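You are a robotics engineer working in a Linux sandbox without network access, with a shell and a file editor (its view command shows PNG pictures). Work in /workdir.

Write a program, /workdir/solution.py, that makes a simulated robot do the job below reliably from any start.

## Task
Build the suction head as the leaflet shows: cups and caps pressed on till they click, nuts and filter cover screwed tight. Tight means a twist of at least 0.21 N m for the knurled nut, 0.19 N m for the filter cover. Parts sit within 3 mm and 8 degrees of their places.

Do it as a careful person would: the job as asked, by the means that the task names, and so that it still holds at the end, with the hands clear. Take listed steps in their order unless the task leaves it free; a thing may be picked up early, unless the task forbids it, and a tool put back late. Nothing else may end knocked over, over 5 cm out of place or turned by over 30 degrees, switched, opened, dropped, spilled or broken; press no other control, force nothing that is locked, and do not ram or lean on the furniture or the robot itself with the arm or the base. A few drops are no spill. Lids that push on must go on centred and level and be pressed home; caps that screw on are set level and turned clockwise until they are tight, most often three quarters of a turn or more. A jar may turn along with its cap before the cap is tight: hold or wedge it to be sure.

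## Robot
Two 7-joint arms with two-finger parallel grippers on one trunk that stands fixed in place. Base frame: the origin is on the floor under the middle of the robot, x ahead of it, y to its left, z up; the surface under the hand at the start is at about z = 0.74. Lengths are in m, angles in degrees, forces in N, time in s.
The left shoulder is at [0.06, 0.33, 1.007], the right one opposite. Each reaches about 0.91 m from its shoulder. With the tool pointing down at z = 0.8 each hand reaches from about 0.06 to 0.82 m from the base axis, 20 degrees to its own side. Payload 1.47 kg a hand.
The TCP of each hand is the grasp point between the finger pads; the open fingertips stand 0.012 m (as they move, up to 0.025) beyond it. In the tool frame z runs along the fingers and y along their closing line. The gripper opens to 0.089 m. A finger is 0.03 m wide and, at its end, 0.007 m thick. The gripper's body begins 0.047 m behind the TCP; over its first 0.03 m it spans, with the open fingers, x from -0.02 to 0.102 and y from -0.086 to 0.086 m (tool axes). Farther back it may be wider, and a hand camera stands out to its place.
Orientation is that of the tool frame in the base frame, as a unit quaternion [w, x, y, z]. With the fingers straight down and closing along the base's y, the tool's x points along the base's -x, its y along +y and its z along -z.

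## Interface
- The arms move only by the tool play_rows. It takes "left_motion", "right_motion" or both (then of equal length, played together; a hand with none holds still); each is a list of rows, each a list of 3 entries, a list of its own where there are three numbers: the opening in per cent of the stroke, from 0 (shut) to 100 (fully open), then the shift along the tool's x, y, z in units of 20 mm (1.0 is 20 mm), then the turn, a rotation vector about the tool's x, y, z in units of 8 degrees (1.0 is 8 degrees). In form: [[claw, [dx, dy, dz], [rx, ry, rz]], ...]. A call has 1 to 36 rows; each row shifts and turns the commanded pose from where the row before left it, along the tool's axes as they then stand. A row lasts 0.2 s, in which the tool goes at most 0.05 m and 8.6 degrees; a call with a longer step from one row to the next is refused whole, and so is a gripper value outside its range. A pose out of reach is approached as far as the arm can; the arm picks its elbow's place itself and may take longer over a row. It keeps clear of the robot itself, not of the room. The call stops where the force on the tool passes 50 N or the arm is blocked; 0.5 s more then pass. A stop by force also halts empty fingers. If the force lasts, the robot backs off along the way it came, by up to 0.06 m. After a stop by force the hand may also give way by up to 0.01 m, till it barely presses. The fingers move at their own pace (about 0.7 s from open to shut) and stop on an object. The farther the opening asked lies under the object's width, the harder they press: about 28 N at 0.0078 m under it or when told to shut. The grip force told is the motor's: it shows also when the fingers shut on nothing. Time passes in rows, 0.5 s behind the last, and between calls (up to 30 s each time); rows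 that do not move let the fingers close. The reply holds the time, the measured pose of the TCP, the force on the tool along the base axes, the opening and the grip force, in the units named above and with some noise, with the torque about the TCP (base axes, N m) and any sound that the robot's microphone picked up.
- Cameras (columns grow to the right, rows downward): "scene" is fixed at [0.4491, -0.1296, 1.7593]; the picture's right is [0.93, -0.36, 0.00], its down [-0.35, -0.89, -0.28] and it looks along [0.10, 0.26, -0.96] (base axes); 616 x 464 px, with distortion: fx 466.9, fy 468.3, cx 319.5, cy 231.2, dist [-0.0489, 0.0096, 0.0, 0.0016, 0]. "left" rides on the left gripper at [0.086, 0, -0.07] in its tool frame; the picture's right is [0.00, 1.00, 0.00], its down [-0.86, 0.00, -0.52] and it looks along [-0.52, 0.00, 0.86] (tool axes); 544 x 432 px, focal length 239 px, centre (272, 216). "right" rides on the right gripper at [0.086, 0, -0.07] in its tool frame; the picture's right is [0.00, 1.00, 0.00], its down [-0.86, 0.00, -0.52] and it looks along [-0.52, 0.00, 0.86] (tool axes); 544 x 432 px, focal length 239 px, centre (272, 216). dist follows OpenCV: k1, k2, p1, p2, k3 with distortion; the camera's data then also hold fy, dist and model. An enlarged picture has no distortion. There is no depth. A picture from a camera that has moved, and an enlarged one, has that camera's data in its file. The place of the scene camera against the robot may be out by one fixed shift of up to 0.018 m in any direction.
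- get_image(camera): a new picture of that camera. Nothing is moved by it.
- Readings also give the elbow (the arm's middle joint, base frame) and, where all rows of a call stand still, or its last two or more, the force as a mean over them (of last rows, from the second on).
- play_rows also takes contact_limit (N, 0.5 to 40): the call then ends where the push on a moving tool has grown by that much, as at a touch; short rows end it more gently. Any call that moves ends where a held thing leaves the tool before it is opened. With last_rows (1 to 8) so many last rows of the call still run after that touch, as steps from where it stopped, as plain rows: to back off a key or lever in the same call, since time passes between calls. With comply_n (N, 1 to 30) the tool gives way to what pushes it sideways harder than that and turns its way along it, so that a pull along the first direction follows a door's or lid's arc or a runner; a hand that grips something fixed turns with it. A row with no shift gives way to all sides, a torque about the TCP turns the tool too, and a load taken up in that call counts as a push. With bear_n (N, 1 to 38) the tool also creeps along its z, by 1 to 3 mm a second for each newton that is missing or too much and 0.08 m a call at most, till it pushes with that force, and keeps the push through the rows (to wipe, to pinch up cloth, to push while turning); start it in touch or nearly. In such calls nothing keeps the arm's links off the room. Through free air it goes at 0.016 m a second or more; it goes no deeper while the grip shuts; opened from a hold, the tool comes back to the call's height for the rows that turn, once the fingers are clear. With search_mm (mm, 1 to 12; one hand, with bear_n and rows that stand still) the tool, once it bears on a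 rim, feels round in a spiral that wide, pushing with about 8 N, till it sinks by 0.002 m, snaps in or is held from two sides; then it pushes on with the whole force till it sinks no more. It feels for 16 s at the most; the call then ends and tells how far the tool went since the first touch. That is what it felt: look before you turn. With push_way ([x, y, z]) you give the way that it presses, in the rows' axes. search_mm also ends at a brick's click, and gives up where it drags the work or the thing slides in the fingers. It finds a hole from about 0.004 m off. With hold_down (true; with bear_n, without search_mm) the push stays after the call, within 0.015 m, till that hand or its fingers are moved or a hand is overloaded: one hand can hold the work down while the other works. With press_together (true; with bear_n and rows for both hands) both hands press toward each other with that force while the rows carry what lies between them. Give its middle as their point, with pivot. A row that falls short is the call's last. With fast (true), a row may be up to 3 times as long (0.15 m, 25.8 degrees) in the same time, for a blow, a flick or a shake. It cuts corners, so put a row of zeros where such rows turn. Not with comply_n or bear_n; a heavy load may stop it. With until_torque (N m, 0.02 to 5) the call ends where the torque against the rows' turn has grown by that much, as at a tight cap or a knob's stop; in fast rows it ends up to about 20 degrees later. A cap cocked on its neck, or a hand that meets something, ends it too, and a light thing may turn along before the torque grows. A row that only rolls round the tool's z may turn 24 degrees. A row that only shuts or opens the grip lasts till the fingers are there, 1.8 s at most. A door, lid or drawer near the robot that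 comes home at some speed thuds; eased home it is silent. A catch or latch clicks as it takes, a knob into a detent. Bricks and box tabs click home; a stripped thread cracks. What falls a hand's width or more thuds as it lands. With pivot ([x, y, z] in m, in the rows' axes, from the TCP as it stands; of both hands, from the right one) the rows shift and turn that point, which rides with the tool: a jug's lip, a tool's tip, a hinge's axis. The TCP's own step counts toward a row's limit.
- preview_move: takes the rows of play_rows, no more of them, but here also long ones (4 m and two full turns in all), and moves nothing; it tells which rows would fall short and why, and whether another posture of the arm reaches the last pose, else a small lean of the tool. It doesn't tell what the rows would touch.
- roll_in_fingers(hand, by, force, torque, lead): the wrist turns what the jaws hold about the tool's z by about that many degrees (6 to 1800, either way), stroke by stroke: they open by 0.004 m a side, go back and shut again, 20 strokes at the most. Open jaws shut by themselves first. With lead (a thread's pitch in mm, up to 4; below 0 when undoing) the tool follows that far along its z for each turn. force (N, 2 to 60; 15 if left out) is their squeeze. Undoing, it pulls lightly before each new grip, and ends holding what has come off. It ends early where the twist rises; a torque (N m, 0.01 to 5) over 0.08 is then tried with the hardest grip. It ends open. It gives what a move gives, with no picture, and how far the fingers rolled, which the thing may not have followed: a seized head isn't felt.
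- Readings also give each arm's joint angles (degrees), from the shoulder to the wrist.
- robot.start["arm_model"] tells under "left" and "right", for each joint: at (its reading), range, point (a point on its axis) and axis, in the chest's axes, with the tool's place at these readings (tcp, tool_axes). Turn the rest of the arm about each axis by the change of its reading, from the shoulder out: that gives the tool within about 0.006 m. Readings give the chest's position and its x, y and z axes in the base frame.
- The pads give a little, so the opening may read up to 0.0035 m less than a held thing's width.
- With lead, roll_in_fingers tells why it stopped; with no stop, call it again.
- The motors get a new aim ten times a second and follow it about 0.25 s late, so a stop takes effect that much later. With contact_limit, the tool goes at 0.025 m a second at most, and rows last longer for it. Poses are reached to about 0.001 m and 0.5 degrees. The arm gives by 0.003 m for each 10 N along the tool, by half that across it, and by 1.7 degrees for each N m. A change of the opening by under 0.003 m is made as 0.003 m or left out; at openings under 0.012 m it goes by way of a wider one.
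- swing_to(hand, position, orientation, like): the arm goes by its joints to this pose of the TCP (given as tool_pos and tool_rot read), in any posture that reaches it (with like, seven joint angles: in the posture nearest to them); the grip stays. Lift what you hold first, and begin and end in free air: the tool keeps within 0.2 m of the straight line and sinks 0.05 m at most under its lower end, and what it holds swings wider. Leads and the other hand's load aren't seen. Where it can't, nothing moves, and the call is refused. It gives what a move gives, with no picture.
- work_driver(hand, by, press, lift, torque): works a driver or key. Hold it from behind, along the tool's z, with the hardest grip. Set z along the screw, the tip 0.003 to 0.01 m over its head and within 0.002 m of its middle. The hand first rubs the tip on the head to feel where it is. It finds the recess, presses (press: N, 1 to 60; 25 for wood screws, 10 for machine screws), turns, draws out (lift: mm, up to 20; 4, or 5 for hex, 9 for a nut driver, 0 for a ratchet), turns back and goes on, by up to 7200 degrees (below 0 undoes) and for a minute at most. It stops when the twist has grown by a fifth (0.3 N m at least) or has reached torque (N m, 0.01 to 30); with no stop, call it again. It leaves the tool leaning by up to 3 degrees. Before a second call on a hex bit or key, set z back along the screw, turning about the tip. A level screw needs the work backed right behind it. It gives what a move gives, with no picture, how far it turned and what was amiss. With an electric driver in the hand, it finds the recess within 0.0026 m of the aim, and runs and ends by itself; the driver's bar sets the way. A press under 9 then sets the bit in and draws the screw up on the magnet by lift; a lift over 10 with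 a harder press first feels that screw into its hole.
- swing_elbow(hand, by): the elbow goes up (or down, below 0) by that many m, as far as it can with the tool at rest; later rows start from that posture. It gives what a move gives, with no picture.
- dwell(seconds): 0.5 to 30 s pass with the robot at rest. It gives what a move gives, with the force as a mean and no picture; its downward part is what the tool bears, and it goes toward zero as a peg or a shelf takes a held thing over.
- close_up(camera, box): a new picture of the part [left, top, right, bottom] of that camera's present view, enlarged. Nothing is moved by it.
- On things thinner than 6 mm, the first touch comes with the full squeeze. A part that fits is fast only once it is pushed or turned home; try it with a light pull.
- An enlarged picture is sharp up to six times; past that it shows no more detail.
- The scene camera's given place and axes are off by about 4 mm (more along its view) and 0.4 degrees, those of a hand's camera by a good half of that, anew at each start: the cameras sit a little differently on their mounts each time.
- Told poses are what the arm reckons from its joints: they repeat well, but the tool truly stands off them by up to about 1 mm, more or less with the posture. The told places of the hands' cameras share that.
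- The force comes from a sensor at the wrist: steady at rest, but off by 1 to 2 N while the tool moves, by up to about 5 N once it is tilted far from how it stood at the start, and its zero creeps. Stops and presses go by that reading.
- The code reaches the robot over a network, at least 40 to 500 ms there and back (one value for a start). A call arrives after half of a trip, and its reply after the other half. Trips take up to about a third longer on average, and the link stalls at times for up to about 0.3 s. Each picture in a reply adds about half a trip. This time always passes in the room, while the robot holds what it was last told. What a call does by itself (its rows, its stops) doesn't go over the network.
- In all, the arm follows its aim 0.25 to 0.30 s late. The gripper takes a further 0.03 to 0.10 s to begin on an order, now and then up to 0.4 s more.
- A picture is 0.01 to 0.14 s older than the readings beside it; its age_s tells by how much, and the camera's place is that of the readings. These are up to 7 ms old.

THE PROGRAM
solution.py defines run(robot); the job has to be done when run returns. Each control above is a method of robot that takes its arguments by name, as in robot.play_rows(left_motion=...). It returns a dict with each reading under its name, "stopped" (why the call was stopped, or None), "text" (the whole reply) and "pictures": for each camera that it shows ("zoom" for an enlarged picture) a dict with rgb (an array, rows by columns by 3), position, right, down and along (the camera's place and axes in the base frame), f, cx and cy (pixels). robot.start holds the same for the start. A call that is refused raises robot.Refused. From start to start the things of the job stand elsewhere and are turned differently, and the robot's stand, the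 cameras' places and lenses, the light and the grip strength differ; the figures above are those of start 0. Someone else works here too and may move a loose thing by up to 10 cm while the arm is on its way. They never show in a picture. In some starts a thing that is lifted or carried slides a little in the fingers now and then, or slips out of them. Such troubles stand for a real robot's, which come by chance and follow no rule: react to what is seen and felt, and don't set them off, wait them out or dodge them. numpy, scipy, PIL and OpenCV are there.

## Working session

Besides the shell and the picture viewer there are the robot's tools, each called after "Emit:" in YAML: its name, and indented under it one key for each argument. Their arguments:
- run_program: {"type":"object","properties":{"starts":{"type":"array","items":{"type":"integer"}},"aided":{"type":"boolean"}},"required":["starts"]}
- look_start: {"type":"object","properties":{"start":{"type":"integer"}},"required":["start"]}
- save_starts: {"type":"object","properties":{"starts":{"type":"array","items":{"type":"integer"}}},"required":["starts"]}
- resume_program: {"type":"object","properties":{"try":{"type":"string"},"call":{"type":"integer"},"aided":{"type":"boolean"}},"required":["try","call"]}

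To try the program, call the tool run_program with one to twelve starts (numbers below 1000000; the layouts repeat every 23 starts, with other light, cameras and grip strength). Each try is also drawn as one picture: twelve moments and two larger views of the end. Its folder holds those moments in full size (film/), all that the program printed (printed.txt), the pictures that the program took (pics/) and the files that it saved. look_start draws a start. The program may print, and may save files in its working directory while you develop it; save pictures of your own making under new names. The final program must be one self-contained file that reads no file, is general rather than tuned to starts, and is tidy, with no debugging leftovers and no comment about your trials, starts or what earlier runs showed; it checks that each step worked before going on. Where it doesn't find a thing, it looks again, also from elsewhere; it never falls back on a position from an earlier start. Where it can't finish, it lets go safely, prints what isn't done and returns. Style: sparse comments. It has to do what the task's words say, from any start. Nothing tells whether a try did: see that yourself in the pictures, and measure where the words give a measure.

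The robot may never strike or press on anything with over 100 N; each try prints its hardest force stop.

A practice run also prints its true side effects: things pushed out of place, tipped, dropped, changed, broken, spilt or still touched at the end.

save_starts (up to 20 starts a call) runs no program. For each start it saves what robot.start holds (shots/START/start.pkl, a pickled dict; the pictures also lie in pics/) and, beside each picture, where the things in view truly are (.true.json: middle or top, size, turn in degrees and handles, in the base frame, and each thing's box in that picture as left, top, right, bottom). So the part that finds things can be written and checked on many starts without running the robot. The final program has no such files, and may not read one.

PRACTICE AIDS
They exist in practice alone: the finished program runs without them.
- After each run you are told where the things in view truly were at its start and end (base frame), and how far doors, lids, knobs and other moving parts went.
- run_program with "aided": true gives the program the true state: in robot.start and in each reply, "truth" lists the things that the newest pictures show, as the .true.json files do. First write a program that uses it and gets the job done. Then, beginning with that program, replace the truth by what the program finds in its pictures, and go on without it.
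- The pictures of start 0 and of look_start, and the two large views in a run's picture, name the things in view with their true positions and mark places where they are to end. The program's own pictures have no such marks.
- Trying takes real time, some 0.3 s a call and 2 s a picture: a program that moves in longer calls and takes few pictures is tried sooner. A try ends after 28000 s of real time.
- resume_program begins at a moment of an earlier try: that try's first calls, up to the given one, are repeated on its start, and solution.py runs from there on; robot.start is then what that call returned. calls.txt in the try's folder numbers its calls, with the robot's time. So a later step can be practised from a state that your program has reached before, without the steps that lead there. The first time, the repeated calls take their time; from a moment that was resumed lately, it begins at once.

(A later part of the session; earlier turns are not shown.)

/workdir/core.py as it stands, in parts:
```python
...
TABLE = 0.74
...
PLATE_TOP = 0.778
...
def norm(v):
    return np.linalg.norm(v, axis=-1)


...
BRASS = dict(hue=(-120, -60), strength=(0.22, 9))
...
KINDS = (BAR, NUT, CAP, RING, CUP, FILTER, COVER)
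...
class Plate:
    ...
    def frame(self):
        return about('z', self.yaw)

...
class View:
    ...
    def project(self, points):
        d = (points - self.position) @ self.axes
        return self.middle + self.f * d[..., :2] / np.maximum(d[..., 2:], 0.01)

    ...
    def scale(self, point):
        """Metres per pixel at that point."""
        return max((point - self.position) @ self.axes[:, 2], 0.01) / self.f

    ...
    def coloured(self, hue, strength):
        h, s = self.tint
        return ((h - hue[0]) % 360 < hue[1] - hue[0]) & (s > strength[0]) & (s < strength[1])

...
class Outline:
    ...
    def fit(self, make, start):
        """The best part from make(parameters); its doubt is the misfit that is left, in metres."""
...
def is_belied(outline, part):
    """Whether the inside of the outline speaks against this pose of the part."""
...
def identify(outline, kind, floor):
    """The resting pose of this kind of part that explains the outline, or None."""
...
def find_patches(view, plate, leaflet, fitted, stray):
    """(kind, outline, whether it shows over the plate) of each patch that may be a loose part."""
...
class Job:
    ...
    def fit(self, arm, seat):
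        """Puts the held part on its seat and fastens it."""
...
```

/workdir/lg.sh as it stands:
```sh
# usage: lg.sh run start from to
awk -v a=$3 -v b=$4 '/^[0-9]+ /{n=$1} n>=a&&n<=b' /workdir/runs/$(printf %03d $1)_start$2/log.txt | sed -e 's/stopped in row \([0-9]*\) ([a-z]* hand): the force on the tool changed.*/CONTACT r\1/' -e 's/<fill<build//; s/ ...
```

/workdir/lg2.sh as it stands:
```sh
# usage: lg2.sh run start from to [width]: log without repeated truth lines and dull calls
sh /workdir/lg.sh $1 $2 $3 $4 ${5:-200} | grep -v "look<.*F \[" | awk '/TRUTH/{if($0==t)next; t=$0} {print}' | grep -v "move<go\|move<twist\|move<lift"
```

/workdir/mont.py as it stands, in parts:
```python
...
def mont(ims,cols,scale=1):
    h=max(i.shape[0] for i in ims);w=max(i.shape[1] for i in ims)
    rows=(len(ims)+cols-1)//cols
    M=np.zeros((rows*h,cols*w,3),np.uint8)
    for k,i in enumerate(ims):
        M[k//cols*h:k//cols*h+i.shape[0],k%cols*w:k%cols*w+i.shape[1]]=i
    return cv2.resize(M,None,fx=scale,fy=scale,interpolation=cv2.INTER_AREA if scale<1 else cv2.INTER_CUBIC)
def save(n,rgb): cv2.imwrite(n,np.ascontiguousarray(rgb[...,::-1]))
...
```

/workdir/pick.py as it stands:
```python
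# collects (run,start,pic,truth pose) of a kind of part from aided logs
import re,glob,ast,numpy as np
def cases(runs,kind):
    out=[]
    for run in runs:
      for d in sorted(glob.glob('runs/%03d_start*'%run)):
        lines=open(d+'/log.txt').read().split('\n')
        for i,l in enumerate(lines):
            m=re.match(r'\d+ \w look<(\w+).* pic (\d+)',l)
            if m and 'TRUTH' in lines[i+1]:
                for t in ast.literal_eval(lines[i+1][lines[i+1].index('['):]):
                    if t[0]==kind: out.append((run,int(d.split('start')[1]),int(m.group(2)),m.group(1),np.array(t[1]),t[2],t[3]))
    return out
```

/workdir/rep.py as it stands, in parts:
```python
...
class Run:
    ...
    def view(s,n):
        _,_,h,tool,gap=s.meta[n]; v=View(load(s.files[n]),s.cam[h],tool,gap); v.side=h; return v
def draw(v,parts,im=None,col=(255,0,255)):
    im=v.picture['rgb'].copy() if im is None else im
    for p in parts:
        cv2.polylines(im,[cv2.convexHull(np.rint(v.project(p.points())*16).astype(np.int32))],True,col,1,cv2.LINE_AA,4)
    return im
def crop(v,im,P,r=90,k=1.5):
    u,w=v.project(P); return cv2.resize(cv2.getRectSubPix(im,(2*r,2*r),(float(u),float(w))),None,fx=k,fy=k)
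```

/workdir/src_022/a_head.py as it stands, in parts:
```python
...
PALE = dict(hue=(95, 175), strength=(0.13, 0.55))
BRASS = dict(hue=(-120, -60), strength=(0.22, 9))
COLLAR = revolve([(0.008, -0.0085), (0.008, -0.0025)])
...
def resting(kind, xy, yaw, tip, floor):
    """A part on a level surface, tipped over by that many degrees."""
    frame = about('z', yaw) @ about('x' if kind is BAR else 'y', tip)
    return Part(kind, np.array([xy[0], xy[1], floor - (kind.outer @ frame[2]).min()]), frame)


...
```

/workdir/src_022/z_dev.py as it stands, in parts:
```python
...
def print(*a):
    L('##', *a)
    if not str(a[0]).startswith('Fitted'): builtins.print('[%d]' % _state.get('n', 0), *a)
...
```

```bash
cd /workdir && sh lg2.sh 22 2 441 600 210 | cut -c1-260 | grep -v "swing<" | head -90
```

```text
## DROP knurled nut at [0.5233 0.1382 0.8486]
442 t727 l grip<run [0.522 0.1383 0.8681] F [0.5, -0.1, -0.1] Tz -0.02 g 0.0397 0.1 ['heard: thud']
 TRUTH pic [('nut', [0.509, 0.009, 0.748], 63.0, 180), ('nut', [0.29, -0.767, 0.014], -102.0, 90)]
443 t728 l grip<run [0.522 0.1383 0.8681] F [0.5, -0.1, -0.3] Tz -0.02 g 0.0 23.1 
## Setback: the knurled nut slipped out of the fingers.
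444 t730 l grip<recover [0.522 0.1383 0.8681] F [0.6, -0.1, -0.3] Tz -0.02 g 0.0888 0.0 
447 l look<recover<run pic 82
 seen in 82 ring [0.5875 0.3606 0.746 ] up1.0 d0.5; ring [0.4759 0.3751 0.746 ] up1.0 d0.3; cup [ 0.4433 -0.0455 0.757 ] up1.0 d0.4; filter [ 0.4355 -0.1483 0.757 ] up1.0 d0.8; nut [0.5083 0.0075 0.7485] up-1.0
450 l look<overview<search<recover pic 83
453 l look<overview<search<recover pic 84
 seen in 83 ring [0.634 0.4634 0.746 ] up1.0 d0.7; ring [0.4759 0.3751 0.746 ] up1.0 d0.3; ring [0.5875 0.3606 0.746 ] up1.0 d0.5; cup [ 0.4433 -0.0455 0.757 ] up1.0 d0.4; filter [ 0.4368 -0.1479 0.757 ] up1.0 
 seen in 84 ring [0.6331 0.4623 0.746 ] up1.0 d0.9; ring [0.7635 0.331 0.746 ] up1.0 d0.5; cap [ 0.7399 -0.0731 0.7485] up0.0 d0.9; cap [ 0.7414 -0.1778 0.7485] up0.0 d1.0; cup [ 0.6637 -0.1014 0.757 ] up1.0 d1
457 r look<overview<search<recover pic 85
460 r look<overview<search<recover pic 86
 seen in 85 cup [ 0.6438 -0.2833 0.757 ] up1.0 d0.4; cover [ 0.5253 -0.2489 0.7665] up1.0 d0.7; cup [ 0.5667 -0.1296 0.757 ] up1.0 d0.7; cup [ 0.6646 -0.0985 0.757 ] up1.0 d0.7; cup [ 0.4433 -0.0455 0.757 ] up1
 seen in 86 cap [ 0.7414 -0.1761 0.7485] up0.0 d0.7; cover [ 0.5253 -0.2496 0.7665] up1.0 d0.8; cup [ 0.6633 -0.099 0.757 ] up1.0 d0.8; cup [ 0.6438 -0.2833 0.757 ] up1.0 d0.4; cup [ 0.5657 -0.1301 0.757 ] up1.
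464 l look<gaze<search<recover pic 87
 seen in 87 ring [0.5873 0.3612 0.746 ] up1.0 d0.4 missing ['knurled nut']
467 l look<gaze<search<recover pic 88
 seen in 88 nut [0.5084 0.0084 0.7485] up-1.0 d1.0; cup [ 0.4433 -0.0455 0.757 ] up1.0 d0.4 missing ['knurled nut']
470 l look<gaze<search<recover pic 89
 seen in 89 nut [0.5078 0.0093 0.7485] up-1.0 d0.7; cup [ 0.5663 -0.1304 0.757 ] up1.0 d1.0; cup [ 0.4433 -0.0455 0.757 ] up1.0 d0.4 missing ['knurled nut']
473 l look<gaze<search<recover pic 90
 seen in 90 ring [0.4759 0.3751 0.746 ] up1.0 d0.3 missing ['knurled nut']
476 l look<gaze<search<recover pic 91
 seen in 91 ring [0.4759 0.3751 0.746 ] up1.0 d0.3; cup [ 0.4433 -0.0455 0.757 ] up1.0 d0.4 missing ['knurled nut']
480 r look<gaze<search<recover pic 92
 seen in 92 cup [ 0.4436 -0.045 0.757 ] up1.0 d0.4; filter [ 0.4356 -0.1472 0.757 ] up1.0 d0.7; cover [ 0.5247 -0.2497 0.7665] up1.0 d0.7 missing ['knurled nut']
483 r look<gaze<search<recover pic 93
 seen in 93 cover [ 0.5247 -0.2497 0.7665] up1.0 d0.7; filter [ 0.4356 -0.1472 0.757 ] up1.0 d0.7 missing ['knurled nut']
487 l look<gaze<search<recover pic 94
 seen in 94 ring [0.7635 0.3306 0.746 ] up1.0 d0.5; ring [0.5873 0.3612 0.746 ] up1.0 d0.4; ring [0.6336 0.462 0.746 ] up1.0 d0.7; ring [0.4732 0.3745 0.746 ] up1.0 d0.7; bar [0.5232 0.4749 0.748 ] up1.0 d1.5 m
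490 l look<gaze<search<recover pic 95
 seen in 95 cap [ 0.7407 -0.0718 0.7485] up0.0 d0.5; ring [0.7635 0.3314 0.746 ] up1.0 d0.6; cup [ 0.6633 -0.099 0.757 ] up1.0 d0.8; ring [0.6336 0.462 0.746 ] up1.0 d0.7; filter [ 0.4356 -0.1472 0.757 ] up1.0 
494 r look<gaze<search<recover pic 96
 seen in 96 cup [ 0.664 -0.0997 0.757 ] up1.0 d0.5; cap [ 0.7396 -0.071 0.7485] up0.0 d0.5; cap [ 0.7416 -0.1767 0.7485] up0.0 d0.6; cup [ 0.5658 -0.1304 0.757 ] up1.0 d0.7; cover [ 0.5248 -0.2501 0.7665] up1.0
497 r look<gaze<search<recover pic 97
 seen in 97 cap [ 0.7401 -0.1749 0.7485] up0.0 d0.7; cup [ 0.6438 -0.2833 0.757 ] up1.0 d0.4; cup [ 0.664 -0.0997 0.757 ] up1.0 d0.5; cover [ 0.5248 -0.2501 0.7665] up1.0 d0.8; cup [ 0.5658 -0.1304 0.757 ] up1.
 plan ('right', 'nut [0.5078 0.0093 0.7485] up-1.0 d0.7', array([0.4925, 0.0181, 0.7673]), 'toolz', array([ 0.75, -0.43, -0.5 ]), 'cost 0.2') False 0.1s
501 r look<approach<run pic 98
 seen in 98 nut [0.5077 0.0094 0.7485] up1.0 d0.3 missing ['knurled nut']
 plan ('left', 'nut [0.5077 0.0094 0.7485] up1.0 d0.3', array([0.5077, 0.0094, 0.769 ]), 'toolz', array([ 0., 0., -1.]), 'cost 0.8') True 0.1s
505 l look<approach<run pic 99
 seen in 99 cup [ 0.4443 -0.0455 0.757 ] up1.0 d0.7 missing ['knurled nut']
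## The knurled nut is not where it was; looking again.
508 l look<approach<run pic 100
 seen in 100 cup [ 0.4444 -0.0452 0.757 ] up1.0 d0.5; filter [ 0.4369 -0.1472 0.757 ] up1.0 d0.6; nut [0.5098 0.0082 0.7485] up-1.0 d0.8; cup [ 0.6465 -0.2853 0.757 ] up1.0 d0.9; cup [ 0.5685 -0.1314 0.757 ] up
511 l look<overview<search<approach pic 101
514 l look<overview<search<approach pic 102
 seen in 101 ring [0.5873 0.3612 0.746 ] up1.0 d0.4; ring [0.4752 0.3765 0.746 ] up1.0 d0.8; cup [ 0.664 -0.0997 0.757 ] up1.0 d0.5; cup [ 0.4444 -0.0452 0.757 ] up1.0 d0.5; filter [ 0.4369 -0.1472 0.757 ] up1.
 seen in 102 ring [0.633 0.4634 0.746 ] up1.0 d0.8; ring [0.7635 0.3314 0.746 ] up1.0 d0.6; cap [ 0.7398 -0.0722 0.7485] up0.0 d0.9; cap [ 0.7417 -0.1773 0.7485] up0.0 d1.0; cup [ 0.6465 -0.2853 0.757 ] up1.0 d
518 r look<overview<search<approach pic 103
521 r look<overview<search<approach pic 104
 seen in 103 cup [ 0.5666 -0.1303 0.757 ] up1.0 d0.7; cup [ 0.6448 -0.2835 0.757 ] up1.0 d0.7; cover [ 0.5254 -0.2497 0.7665] up1.0 d0.7; cup [ 0.6644 -0.0996 0.757 ] up1.0 d0.8; cup [ 0.4444 -0.0452 0.757 ] up
 seen in 104 cup [ 0.6638 -0.1001 0.757 ] up1.0 d0.8; cup [ 0.5657 -0.1307 0.757 ] up1.0 d0.8; cap [ 0.7416 -0.1773 0.7485] up0.0 d0.8; cap [ 0.7394 -0.0721 0.7485] up0.0 d1.0; ring [0.7635 0.3314 0.746 ] up1.0
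525 l look<gaze<search<approach pic 105
 seen in 105 cap [ 0.7394 -0.0721 0.7485] up0.0 d1.0; nut [0.5098 0.0082 0.7485] up-1.0 d0.8 missing ['knurled nut']
528 l look<gaze<search<approach pic 106
 seen in 106 nut [0.5083 0.0077 0.7485] up-1.0 d1.0; cup [ 0.6638 -0.1001 0.757 ] up1.0 d0.8; cup [ 0.4414 -0.0491 0.7545] up0.2 d2.2; cup [ 0.5657 -0.1307 0.757 ] up1.0 d0.8 missing ['knurled nut']
531 l look<gaze<search<approach pic 107
 seen in 107 cup [ 0.6646 -0.1005 0.757 ] up1.0 d0.5; nut [0.508 0.0081 0.7485] up-1.0 d0.5; cup [ 0.4429 -0.0459 0.757 ] up1.0 d0.5; cup [ 0.5662 -0.1315 0.757 ] up1.0 d0.5; cap [ 0.7405 -0.0721 0.7485] up0.0 
534 l look<gaze<search<approach pic 108
 seen in 108 ring [0.5873 0.3612 0.746 ] up1.0 d0.4; ring [0.4758 0.3755 0.746 ] up1.0 d0.7; bar [0.526 0.4757 0.748 ] up1.0 d0.8; ring [0.6344 0.4628 0.746 ] up1.0 d0.9; cup [ 0.4449 -0.05 0.757 ] up1.0 d1.6; 
537 l look<gaze<search<approach pic 109
 seen in 109 cup [ 0.5662 -0.1315 0.757 ] up1.0 d0.5; nut [0.508 0.0081 0.7485] up-1.0 d0.5; cup [ 0.4446 -0.0466 0.757 ] up1.0 d2.4; cover [ 0.5254 -0.2497 0.7665] up1.0 d0.7 missing ['knurled nut']
541 r look<gaze<search<approach pic 110
 seen in 110 cup [ 0.4433 -0.0454 0.757 ] up1.0 d0.4; filter [ 0.4358 -0.1473 0.757 ] up1.0 d0.6; cup [ 0.6644 -0.0992 0.757 ] up1.0 d0.7; cup [ 0.5669 -0.1303 0.757 ] up1.0 d0.7; cap [ 0.7419 -0.1758 0.7485] u
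544 r look<gaze<search<approach pic 111
 seen in 111 missing ['knurled nut']
548 l look<gaze<search<approach pic 112
 seen in 112 ring [0.6335 0.4624 0.746 ] up1.0 d0.5; ring [0.5873 0.3612 0.746 ] up1.0 d0.4; ring [0.7637 0.3305 0.746 ] up1.0 d0.6; cap [ 0.7409 -0.0806 0.7485] up0.0 d1.6 missing ['knurled nut']
551 l look<gaze<search<approach pic 113
 seen in 113 cup [ 0.6644 -0.0992 0.757 ] up1.0 d0.7; cup [ 0.5669 -0.1303 0.757 ] up1.0 d0.7; cap [ 0.7419 -0.1758 0.7485] up0.0 d0.7; cap [ 0.7401 -0.0734 0.7485] up0.0 d2.3; cover [ 0.5322 -0.2407 0.7665] up
555 r look<gaze<search<approach pic 114
 seen in 114 cup [ 0.6641 -0.0995 0.757 ] up1.0 d0.4; cup [ 0.566 -0.1304 0.757 ] up1.0 d0.5; cap [ 0.7399 -0.0715 0.7485] up0.0 d0.5; cap [ 0.7419 -0.1768 0.7485] up0.0 d0.6; cover [ 0.525 -0.2506 0.7665] up1.
558 r look<gaze<search<approach pic 115
 seen in 115 cup [ 0.6436 -0.2827 0.757 ] up1.0 d0.4 missing ['knurled nut']
 plan ('right', 'nut [0.508 0.0081 0.7485] up-1.0 d0.5', array([0.4927, 0.0169, 0.7673]), 'toolz', array([ 0.75, -0.43, -0.5 ]), 'cost 0.3') False 0.1s
562 r look<approach<run pic 116
 seen in 116 nut [0.5078 0.009 0.7485] up1.0 d0.3 missing ['knurled nut']
 plan ('left', 'nut [0.5078 0.009 0.7485] up1.0 d0.3', array([0.5078, 0.009 , 0.769 ]), 'toolz', array([ 0., 0., -1.]), 'cost 1.0') True 0.1s
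566 l look<approach<run pic 117
 seen in 117 nut [0.5081 0.0087 0.7485] up-1.0 d0.3; cup [ 0.443 -0.0456 0.757 ] up1.0 d0.5 missing ['knurled nut']
 plan ('left', 'nut [0.5081 0.0087 0.7485] up-1.0 d0.3', array([0.4928, 0.0176, 0.7673]), 'toolz', array([ 0.75, -0.43, -0.5 ]), 'cost 0.2') False 0.2s
571 l look<approach<run pic 118
 seen in 118 nut [0.5075 0.0092 0.7485] up1.0 d0.4 missing ['knurled nut']
 plan ('left', 'nut [0.5075 0.0092 0.7485] up1.0 d0.4', array([0.5075, 0.0092, 0.769 ]), 'toolz', array([ 0., 0., -1.]), 'cost 0.8') True 0.1s
576 l look<approach<run pic 119
 seen in 119 nut [0.5085 0.0087 0.7485] up-1.0 d0.3; cup [ 0.4434 -0.0455 0.757 ] up1.0 d0.6 missing ['knurled nut']
 plan ('left', 'nut [0.5085 0.0087 0.7485] up-1.0 d0.3', array([0.4932, 0.0176, 0.7673]), 'toolz', array([ 0.75, -0.43, -0.5 ]), 'cost 0.2') False 0.2s
```

View /workdir/runs/022_start14/film.png

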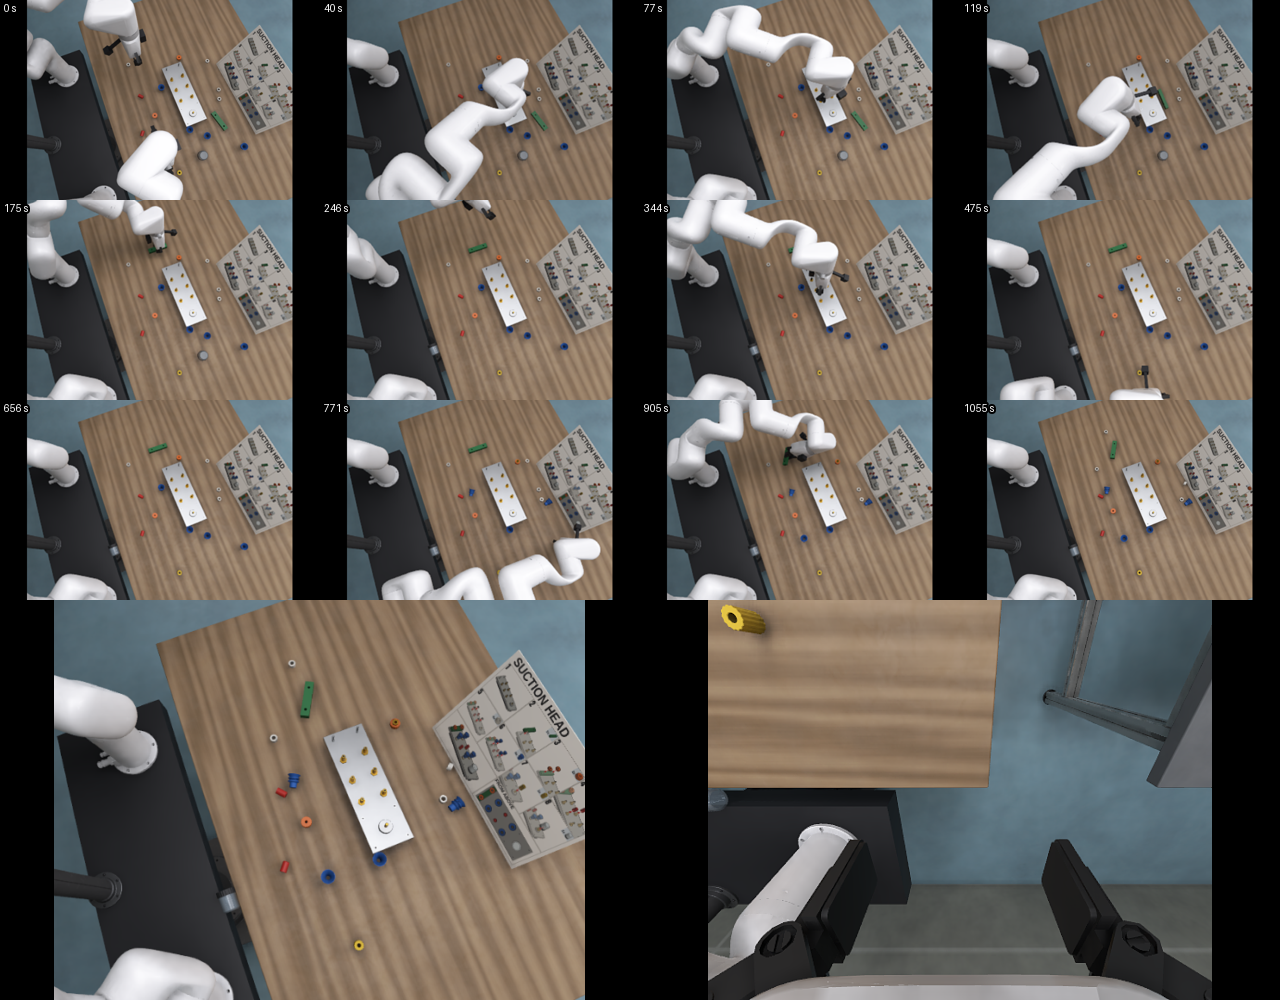

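```bash
cd /workdir && cat > t_one.py <<'E'
from rep import *
import sys
run,st,name=int(sys.argv[1]),int(sys.argv[2]),sys.argv[3]; P=np.array(eval(sys.argv[4])); kd=next(k for k in KINDS if k.name.endswith(name))
R=Run(run,st); ims=[]
for n in map(int,sys.argv[5:]):
    v=R.view(n); im=v.picture['rgb'].copy(); r=int(1.0*max(kd.width,kd.height)/v.scale(P))
    m=np.zeros_like(im); m[v.coloured(kd.hue,kd.strength)]=(255,128,0); m[v.coloured(**BRASS)]=(255,255,0)
    ps=[]
    for kind,o,over in find_patches(v,R.plate[v.side],R.leaflet,[],kd):
        if kind is kd and np.linalg.norm(o.middle-v.project(P))*v.scale(P)<0.7*kd.width:
            ps+=[p for p in (identify(o,kd,f) for f in [TABLE]*int(not over)+[PLATE_TOP]) if p]
    print(n,[(p.centre,p.frame[2,2].round(1),round(p.doubt*1e3,2)) for p in ps])
    ims+=[cv2.resize(crop(v,x,P,r,1),(240,240)) for x in (draw(v,ps,im),m)]
save('view/one.png',mont(ims,6))
E
python t_one.py 22 2 nut "(0.508,0.009,0.748)" 98 99 116 117 118 119; python t_all.py nut 22
```

```text
98 [(array([0.5077, 0.0094, 0.7485]), np.float64(1.0), np.float64(0.34))]
99 []
116 [(array([0.5078, 0.009 , 0.7485]), np.float64(1.0), np.float64(0.34))]
117 [(array([0.5081, 0.0087, 0.7485]), np.float64(-1.0), np.float64(0.25))]
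118 [(array([0.5075, 0.0092, 0.7485]), np.float64(1.0), np.float64(0.38))]
119 [(array([0.5085, 0.0087, 0.7485]), np.float64(-1.0), np.float64(0.27))]
(0, 'plate', 'far', 'ok') 2
(0, 'plate', 'near', 'none') 1
(0, 'plate', 'near', 'ok') 1
(0, 'table', 'far', 'ok') 7
(0, 'table', 'near', 'ok') 7
(90, 'table', 'near', 'ok') 2
(180, 'table', 'far', 'ok') 10
(180, 'table', 'near', 'WRONG') 3
(180, 'table', 'near', 'none') 1
(180, 'table', 'near', 'ok') 3
```

View /workdir/view/one.png

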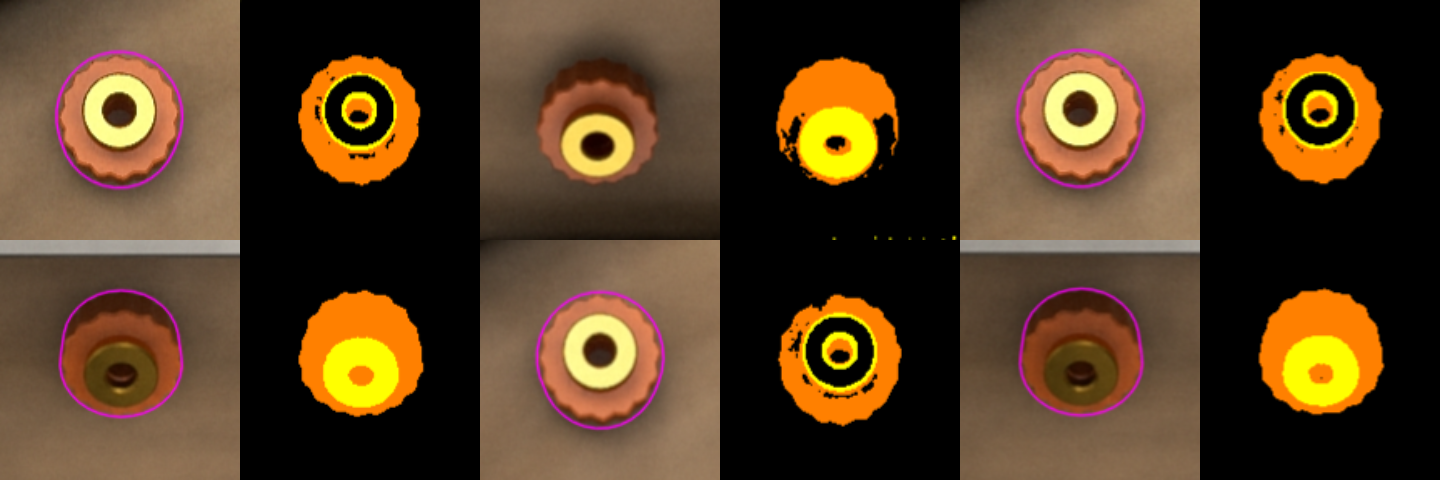

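```bash
cd /workdir && sed -i 's/BRASS = dict(hue=(-120, -60)/BRASS = dict(hue=(-180, -60)/' src/a_head.py && cat > t_dbg.py <<'E'
from rep import *
import sys
run,st,name=int(sys.argv[1]),int(sys.argv[2]),sys.argv[3]; P=np.array(eval(sys.argv[4])); kd=next(k for k in KINDS if k.name.endswith(name))
R=Run(run,st)
for n in map(int,sys.argv[5:]):
    v=R.view(n)
    for kind,o,over in find_patches(v,R.plate[v.side],R.leaflet,[],kd):
        if kind is kd and np.linalg.norm(o.middle-v.project(P))*v.scale(P)<0.9*kd.width:
            print(n,'area',o.area,'free',o.free.sum(),over,'limit %.2f'%(0.5+600*v.scale(P)))
            for fl in (TABLE,PLATE_TOP)[:1+over]:
              for tip,yaws in((0,[0]),(180,[0]),(kd.lies_at,[0,90,180,270])):
                for y in yaws:
                    p=o.fit(lambda x:resting(kd,x[:2],x[2] if len(yaws)>1 else 0,tip,fl),[*P[:2],y]); print('   ',fl,tip,p.centre,p.frame[:,2].round(2),'%.2f'%(p.doubt*1e3),is_belied(o,p))
E
python t_dbg.py 22 2 nut "(0.508,0.009,0.748)" 98 99; python t_all.py nut 21 22
```

```text
98 area 2562 free 32 False limit 0.73
    0.74 0 [0.5077 0.0094 0.7485] [0. 0. 1.] 0.23 True
    0.74 180 [0.5087 0.0088 0.7485] [ 0.  0. -1.] 0.17 False
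    0.74 90.0 [0.5044 0.0087 0.754 ] [0.98 0.21 0.  ] 2.95 True
    0.74 90.0 [0.5077 0.0067 0.754 ] [-0.04  1.    0.  ] 3.07 True
    0.74 90.0 [0.5103 0.0097 0.754 ] [-1.   -0.07  0.  ] 2.93 True
    0.74 90.0 [0.5074 0.0127 0.754 ] [ 0.04 -1.    0.  ] 3.04 True
98 area 126 free 24 False limit 0.73
    0.74 0 [0.5104 0.0078 0.7485] [0. 0. 1.] 3.67 True
    0.74 180 [0.5115 0.0071 0.7485] [ 0.  0. -1.] 3.54 True
    0.74 90.0 [0.5122 0.0023 0.754 ] [0.7  0.71 0.  ] 3.88 True
    0.74 90.0 [0.5137 0.003  0.754 ] [0.28 0.96 0.  ] 4.05 True
    0.74 90.0 [0.5155 0.007  0.754 ] [-0.78 -0.62  0.  ] 3.86 True
    0.74 90.0 [0.5164 0.0076 0.754 ] [-0.53 -0.85  0.  ] 3.87 True
99 area 2292 free 32 False limit 0.72
    0.74 0 [0.5042 0.0086 0.7485] [0. 0. 1.] 2.40 True
    0.74 180 [0.5075 0.0085 0.7485] [ 0.  0. -1.] 2.38 True
    0.74 90.0 [0.498  0.0083 0.754 ] [1.   0.02 0.  ] 1.37 True
    0.74 90.0 [0.504  0.0085 0.754 ] [-1.   -0.02  0.  ] 1.39 True
    0.74 90.0 [0.504  0.0085 0.754 ] [-1.   -0.03  0.  ] 1.39 True
    0.74 90.0 [0.504  0.0085 0.754 ] [-1.   -0.02  0.  ] 1.39 True
99 area 104 free 17 False limit 0.72
    0.74 0 [0.5173 0.0077 0.7485] [0. 0. 1.] 3.36 True
    0.74 180 [0.5211 0.0076 0.7485] [ 0.  0. -1.] 3.17 True
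    0.74 90.0 [0.5047 0.0049 0.754 ] [0.01 1.   0.  ] 0.64 True
    0.74 90.0 [0.5047 0.0049 0.754 ] [0.01 1.   0.  ] 0.64 True
    0.74 90.0 [0.5201 0.0076 0.754 ] [-1.    0.03  0.  ] 3.47 True
    0.74 90.0 [0.5047 0.0109 0.754 ] [-0.01 -1.    0.  ] 0.64 True
99 area 86 free 0 False limit 0.72
    0.74 0 [0.508  0.009  0.7485] [0. 0. 1.] 0.00 True
    0.74 180 [0.508  0.009  0.7485] [ 0.  0. -1.] 0.00 True
    0.74 90.0 [0.508 0.009 0.754] [1. 0. 0.] 0.00 True
    0.74 90.0 [0.4987 0.0089 0.754 ] [-0.02  1.    0.  ] 0.00 True
    0.74 90.0 [0.508 0.009 0.754] [-1.  0.  0.] 0.00 True
    0.74 90.0 [0.5007 0.009  0.754 ] [-0. -1.  0.] 0.00 True
99 area 30 free 32 False limit 0.72
    0.74 0 [ 0.5125 -0.0041  0.7485] [0. 0. 1.] 3.65 True
    0.74 180 [ 0.5162 -0.0047  0.7485] [ 0.  0. -1.] 3.53 True
    0.74 90.0 [ 0.5077 -0.0028  0.754 ] [ 0.96 -0.29  0.  ] 3.66 True
    0.74 90.0 [ 0.5134 -0.0049  0.754 ] [-0.92  0.4   0.  ] 3.73 True
    0.74 90.0 [ 0.5134 -0.0046  0.754 ] [-0.95  0.31  0.  ] 3.72 True
    0.74 90.0 [ 0.5079 -0.0025  0.754 ] [ 0.92 -0.4   0.  ] 3.66 True
(0, 'plate', 'far', 'ok') 2
(0, 'plate', 'near', 'none') 1
(0, 'plate', 'near', 'ok') 1
(0, 'table', 'far', 'ok') 9
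(0, 'table', 'near', 'ok') 12
(60, 'table', 'far', 'none') 2
(90, 'table', 'far', 'ok') 3
(90, 'table', 'near', 'ok') 10
(180, 'plate', 'far', 'none') 5
(180, 'plate', 'far', 'ok') 1
(180, 'plate', 'near', 'WRONG') 2
(180, 'table', 'far', 'ok') 13
(180, 'table', 'near', 'none') 1
(180, 'table', 'near', 'ok') 10
```

```bash
cd /workdir && python - <<'E'
from pick import cases
for c in cases([21],'nut'):
    if c[1]==21 and c[6]==180 and c[2]<40: print(c)
E
python t_dbg.py 21 21 nut "(0.606,0.018,0.786)" 29 30 2>&1 | head -30; grep -o "Plate(.*" runs/021_start21/log.txt
```

```text
(21, 21, 27, 'is_on', array([0.606, 0.218, 0.786]), -164.0, 180)
(21, 21, 28, 'recover', array([0.606, 0.218, 0.786]), -164.0, 180)
(21, 21, 29, 'approach', array([0.606, 0.218, 0.786]), -164.0, 180)
(21, 21, 30, 'approach', array([0.606, 0.218, 0.786]), -164.0, 180)
(21, 21, 32, 'has_slid', array([0.631, 0.245, 0.847]), -90.0, 180)
(21, 21, 33, 'is_on', array([0.634, 0.244, 0.802]), -129.0, 180)
Plate(xy=array([0.6002, 0.126 ]), yaw=np.float64(0.03519846347373553))
Plate(xy=array([0.5999, 0.125 ]), yaw=np.float64(0.018610339576325168))
```

```bash
cd /workdir && sh lg2.sh 22 5 283 316 230 | cut -c1-330 | head -50; echo; sh lg2.sh 22 18 270 430 230 | grep -v "swing<\|look<" | sed 's/ring \[[^;]*;//g; s/cup \[[^;]*;//g; s/cap \[[^;]*;//g; s/nut \[[^;]*;//g' | cut -c1-250 | head -60
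```

```text
284 t429 r swing<swing_over<run [ 0.585 -0.1484 0.8654] F [-0.7, 0.3, 0.0] Tz 0.0 g 0.042 27.0 [12, 33, 1, 88, 18, 74, -136] 
## DROP filter cover at [ 0.5806 -0.1446 0.8292]
286 t430 r grip<run [ 0.5854 -0.1488 0.8461] F [-0.4, 0.3, 0.4] Tz 0.0 g 0.058 0.1 
 TRUTH pic [('cover', [0.573, -0.146, 0.804], 58.0, 0)]
287 t432 r grip<run [ 0.5857 -0.1492 0.8468] F [-1.1, 0.1, 3.2] Tz 0.02 g 0.0415 26.6 
 TRUTH pic [('cover', [0.576, -0.144, 0.807], 60.0, 6)]
289 r look<run<run pic 50
## Fitted [ -4.5 0.9 -22.6] 6
 TRUTH pic [('cover', [0.575, -0.144, 0.824], 60.0, 7)]
291 t436 r swing<swing_over<travel<put_down [ 0.5498 -0.3741 0.8651] F [-0.4, 0.8, 0.2] Tz 0.0 g 0.0415 26.6 [-6, 11, 0, 121, 0, 48, -155] 
 TRUTH pic [('cover', [0.553, -0.378, 0.824], 66.0, 23)]
 TRUTH pic [('cover', [0.553, -0.379, 0.805], 66.0, 23)]
 TRUTH pic [('cover', [0.554, -0.379, 0.773], 67.0, 22)]
 TRUTH pic [('cover', [0.555, -0.38, 0.772], 67.0, 20)]
 TRUTH pic [('cover', [0.555, -0.379, 0.772], 67.0, 21)]
## Setback: the arm falls short of its aim.
296 t442 r swing<swing_over<travel<put_down [ 0.5495 -0.3747 0.845 ] F [-0.5, 0.5, 0.1] Tz 0.0 g 0.0415 26.2 [-6, 13, 1, 122, 0, 45, -155] 
 TRUTH pic [('cover', [0.552, -0.379, 0.804], 67.0, 23)]
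 TRUTH pic [('cover', [0.554, -0.379, 0.773], 67.0, 22)]
 TRUTH pic [('cover', [0.555, -0.379, 0.772], 67.0, 21)]
 TRUTH pic [('cover', [0.555, -0.379, 0.772], 68.0, 20)]
## Setback: the arm falls short of its aim.
300 t446 r swing<swing_over<travel<put_down [ 0.5502 -0.3751 0.8446] F [-0.6, 0.6, 0.0] Tz 0.01 g 0.0415 26.1 [-6, 14, 1, 121, 0, 45, -155] 
 TRUTH pic [('cover', [0.552, -0.379, 0.803], 67.0, 21)]
 TRUTH pic [('cover', [0.553, -0.379, 0.773], 68.0, 20)]
 TRUTH pic [('cover', [0.554, -0.38, 0.772], 69.0, 19)]
 TRUTH pic [('cover', [0.554, -0.38, 0.772], 68.0, 18)]
## Setback: the arm falls short of its aim.
304 t450 r swing<swing_over<travel<put_down [ 0.5497 -0.3753 0.8446] F [-0.5, 0.6, 0.0] Tz 0.0 g 0.0415 26.1 [-7, 14, 2, 122, -1, 45, -154] 
 TRUTH pic [('cover', [0.552, -0.379, 0.803], 68.0, 20)]
 TRUTH pic [('cover', [0.553, -0.379, 0.772], 69.0, 19)]
 TRUTH pic [('cover', [0.554, -0.38, 0.772], 69.0, 17)]
 TRUTH pic [('cover', [0.553, -0.379, 0.772], 69.0, 17)]
## Setback: the arm falls short of its aim.
308 t453 r swing<swing_over<travel<put_down [ 0.5491 -0.3751 0.8443] F [-0.2, 0.4, 0.3] Tz 0.0 g 0.0415 26.5 [-8, 14, 2, 122, -1, 45, -155] 
 TRUTH pic [('cover', [0.55, -0.379, 0.803], 69.0, 18)]
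 TRUTH pic [('cover', [0.552, -0.379, 0.772], 70.0, 17)]
 TRUTH pic [('cover', [0.553, -0.38, 0.771], 70.0, 16)]
 TRUTH pic [('cover', [0.552, -0.379, 0.771], 71.0, 16)]
## Setback: the arm falls short of its aim.
312 t456 r swing<swing_over<travel<put_down [ 0.5492 -0.3751 0.844 ] F [-0.4, 0.6, 0.1] Tz 0.01 g 0.0415 26.6 [-5, 14, 0, 122, 0, 45, -155] 
 TRUTH pic [('cover', [0.55, -0.379, 0.803], 71.0, 16)]
 TRUTH pic [('cover', [0.551, -0.379, 0.771], 72.0, 15)]
 TRUTH pic [('cover', [0.552, -0.379, 0.771], 72.0, 15)]
316 t460 r move<feel<put_down [ 0.5517 -0.3752 0.8119] F [-0.7, 0.5, 1.3] Tz 0.01 g 0.0413 26.2 ['CONTACT r3
 TRUTH pic [('cover', [0.552, -0.379, 0.771], 73.0, 14)]

## DROP filter cover at [ 0.5815 -0.0868 0.8266]
271 t404 r grip<run [ 0.588 -0.1031 0.836 ] F [0.5, 0.2, 0.1] Tz 0.05 g 0.0576 0.1 
 TRUTH pic [('cover', [0.579, -0.091, 0.8], 84.0, 93)]
272 t405 r grip<run [ 0.5905 -0.1042 0.8442] F [0.0, -2.5, 13.1] Tz 0.05 g 0.0 20.7 
 TRUTH pic [('cover', [0.581, -0.092, 0.8], -153.0, 93)]
## Setback: the filter cover slipped out of the fingers.
273 t407 r grip<recover [ 0.5907 -0.1045 0.8445] F [0.4, 0.3, 0.3] Tz 0.05 g 0.0887 0.1 
 TRUTH pic [('cover', [0.568, -0.094, 0.8], 55.0, 93)]
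 seen in 50      cap [0.5093 0.243 0.
 seen in 51    filter [ 0.5359 -0.2138 0.757 ] up1.0 d0.9; cup [ 0.6271 -0.2973 0.757 ] up1.0 d0.4 missing ['fi
 seen in 52     filter [ 0.5352 -0.2143 0.757 ] up1.0 d1.1 missing ['filt
284 t423 l grip<overview<search [0.3 0.6005 1.0199] F [-0.1, -0.1, -0.5] Tz 0.0 g 0.0887 0.0 
 seen in 53    bar [0.5504 0.3499 0.748 ] up1.0 d1.1; nut [0.3392 0.6209 0.754 ] up0.0 d1.2 missing ['filter cover']
 seen in 54      bar [0.5496 0.3506 0.
 seen in 55    bar [0.5496 0.3506 0.748 ] up1.0 d1.2 missing ['filter cover']
 seen in 56    ring [0.8012 0.0627 0.746 ] up1.0 d1.1 missing ['filter cover']
 seen in 57    cap [0.7349 0.0484 0.7485] up0.0 d0.4 missing ['filter cover']
 seen in 58   filter [ 0.5362 -0.2154 0.757 ] up1.0 d1.1 missing ['filter cover']
 seen in 59  filter [ 0.536 -0.2153 0.757 ] up1.0 d0.5; cover [ 0.5629 -0.0913 0.801 ] up0.0 d1.2 missing []
 plan ('right', 'cover [ 0.5629 -0.0913 0.801 ] up0.0 d1.2', array([ 0.5629, -0.0913, 0.8118]), 'toolz', array([ 0., 0., -1.]), 'cost 2.7') False 7.1s
 seen in 60 missing ['filter cover']
## The filter cover is not where it was; looking again.
 seen in 61     filter [ 0.5368 -0.2155 0.757 ] up1.0 d0.6; ring [0.800
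 seen in 62    filter [ 0.5357 -0.2145 0.757 ] up1.0 d0.8;  cup [ 0.687
 seen in 63      filter [ 0.5351 -
 plan ('right', 'cover [ 0.5919 -0.0978 0.8045] up1.0 d3.2', array([ 0.5919, -0.0978, 0.823 ]), 'toolz', array([ 0., 0., -1.]), 'cost 0.7') True 0.1s
 seen in 64  cover [ 0.5648 -0.0955 0.8045] up1.0 d1.1; ring [0.4465 0.0293 0.746 ] up1.0 d0.3 missing []
## The filter cover is not where it was; looking again.
 seen in 65 filter [ 0.5361 -0.215 0.757 ] up1.0 d0.6;     cover [ 0.5648 -0
 plan ('right', 'cover [ 0.5648 -0.0955 0.8045] up1.0 d1.1', array([ 0.5648, -0.0955, 0.823 ]), 'toolz', array([ 0., 0., -1.]), 'cost 0.5') True 0.1s
 seen in 66 cup [ 0.5099 -0.1538 0.757 ] up1.0 d0.7 missing ['filter cover']
## The filter cover is not where it was; looking again.
 seen in 67  filter [ 0.5361 -0.2153 0.757 ] up1.0 d0.7;    bar [0.5502 0.34
 seen in 68      filter [ 0.5361
 seen in 69      filter [ 0.5361 -
 seen in 70     filter [ 0.5366 -0.215 0.757 ] up1.0 d1.0; bar [0.5508 0.3511 
 seen in 71      cup [ 0.6288 -0.29
 plan ('left', 'cover [ 0.5669 -0.0894 0.801 ] up0.0 d3.2', array([ 0.5669, -0.0894, 0.8118]), 'toolz', array([ 0., 0., -1.]), 'cost 2.8') False 7.6s
 seen in 72 cap [0.7342 0.0537 0.7535] up1.0 d2.2 missing ['filter cover']
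## The filter cover is not where it was; looking again.
 seen in 73   filter [ 0.5368 -0.2142 0.757 ] up1.0 d0.7;   cap [0.735 0.
 seen in 74    bar [0.55 0.3504 0.748 ] up1.0 d1.1; nut [0.3387 0.6212 0.754 ] up0.0 d1.2 missing ['filter cover']
 seen in 75      bar [0.5505 0.35 0.748 
 seen in 76    filter [ 0.5361 -0.2133 0.757 ] up1.0 d0.9; cup [ 0.6288 -0.2988 0.757 ] up1.0 d0.8 missing ['fi
 seen in 77    filter [ 0.5355 -0.2146 0.757 ] up1.0 d1.0; cap [0.7333 0.0475 0.7485] up0.0 d1.0 missing ['filt
 seen in 78    bar [0.5505 0.35 0.748 ] up1.0 d1.3 missing ['filter cover']
 seen in 79    ring [0.8011 0.0629 0.746 ] up1.0 d1.1 missing ['filter cover']
 seen in 80    cup [ 0.5101 -0.1531 0.757 ] up1.0 d0.5 missing ['filter cover']
 seen in 81   filter [ 0.5357 -0.2163 0.757 ] up1.0 d1.4 missing ['filter cover']
 seen in 82  filter [ 0.5364 -0.2155 0.757 ] up1.0 d0.4; ring [ 0.5481 -0.1049 0.746 ] up1.0 d2.1 missing ['filter cover']
 seen in 83   ring [0.4462 0.0291 0.746 ] up1.0 d0.4 missing ['filter cover']
 seen in 84  bar [0.5509 0.3499 0.748 ] up1.0 d0.8; nut [0.3386 0.6207 0.754 ] up0.0 d1.0 missing ['filter cover']
 seen in 85   bar [0.5521 0.3515 0.748 ] up1.0 d1.2;  ring [0.6974 0.1342 0.746 ] up1.0 d0.2 missing ['filter cover
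 seen in 86   cap [0.5149 0.2491 0.7485] up0.0 d3.2 missing ['filter cover']
 seen in 87   filter [ 0.5364 -0.2155 0.757 ] up1.0 d0.4 missing ['filter cover']
 seen in 88  filter [ 0.5363 -0.2155 0.757 ] up1.0 d0.5 missing ['filter cover']
 seen in 89   ring [0.4457 0.0294 0.746 ] up1.0 d0.4 missing ['filter cover']
 seen in 90     cup [ 0.5097 -0.1542 0.757 ] up1.0 d0.3 missing ['filter
 seen in 91   bar [0.5521 0.3515 0.748 ] up1.0 d1.2 missing ['filter cover']
 seen in 92     cap [0.5092 0.2433 0.7485] up0.0 d1.4 missing ['filter cove
```

```bash
cd /workdir && python t_dbg.py 21 21 nut "(0.606,0.218,0.786)" 29 30 2>&1 | grep -v " 90.0 " | head -12; python t_all.py cover 22; cp view/bad.png view/bad_cover.png
```

```text
29 area 2559 free 20 True limit 0.73
    0.74 0 [0.6068 0.2359 0.7485] [0. 0. 1.] 0.88 True
    0.74 180 [0.6068 0.2388 0.7485] [ 0.  0. -1.] 1.02 True
    0.778 0 [0.6067 0.218  0.7865] [0. 0. 1.] 0.32 True
    0.778 180 [0.6067 0.2209 0.7865] [ 0.  0. -1.] 0.23 False
29 area 161 free 0 True limit 0.73
    0.74 0 [0.6043 0.2333 0.7485] [0. 0. 1.] 0.00 True
    0.74 180 [0.607  0.2335 0.7485] [ 0.  0. -1.] 0.00 True
    0.778 0 [0.606  0.218  0.7865] [0. 0. 1.] 0.00 True
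    0.778 180 [0.606  0.218  0.7865] [ 0.  0. -1.] 0.00 True
30 area 2809 free 20 True limit 0.73
    0.74 0 [0.6013 0.2408 0.7485] [0. 0. 1.] 1.00 True
(0, 'plate', 'near', 'none') 1
(0, 'table', 'far', 'none') 1
(0, 'table', 'far', 'ok') 1
(0, 'table', 'near', 'ok') 7
(90, 'plate', 'far', 'none') 5
(90, 'plate', 'near', 'none') 4
(90, 'plate', 'near', 'ok') 1
(90, 'table', 'far', 'none') 3
(90, 'table', 'far', 'ok') 10
(90, 'table', 'near', 'WRONG') 2
(90, 'table', 'near', 'none') 5
(90, 'table', 'near', 'ok') 9
```

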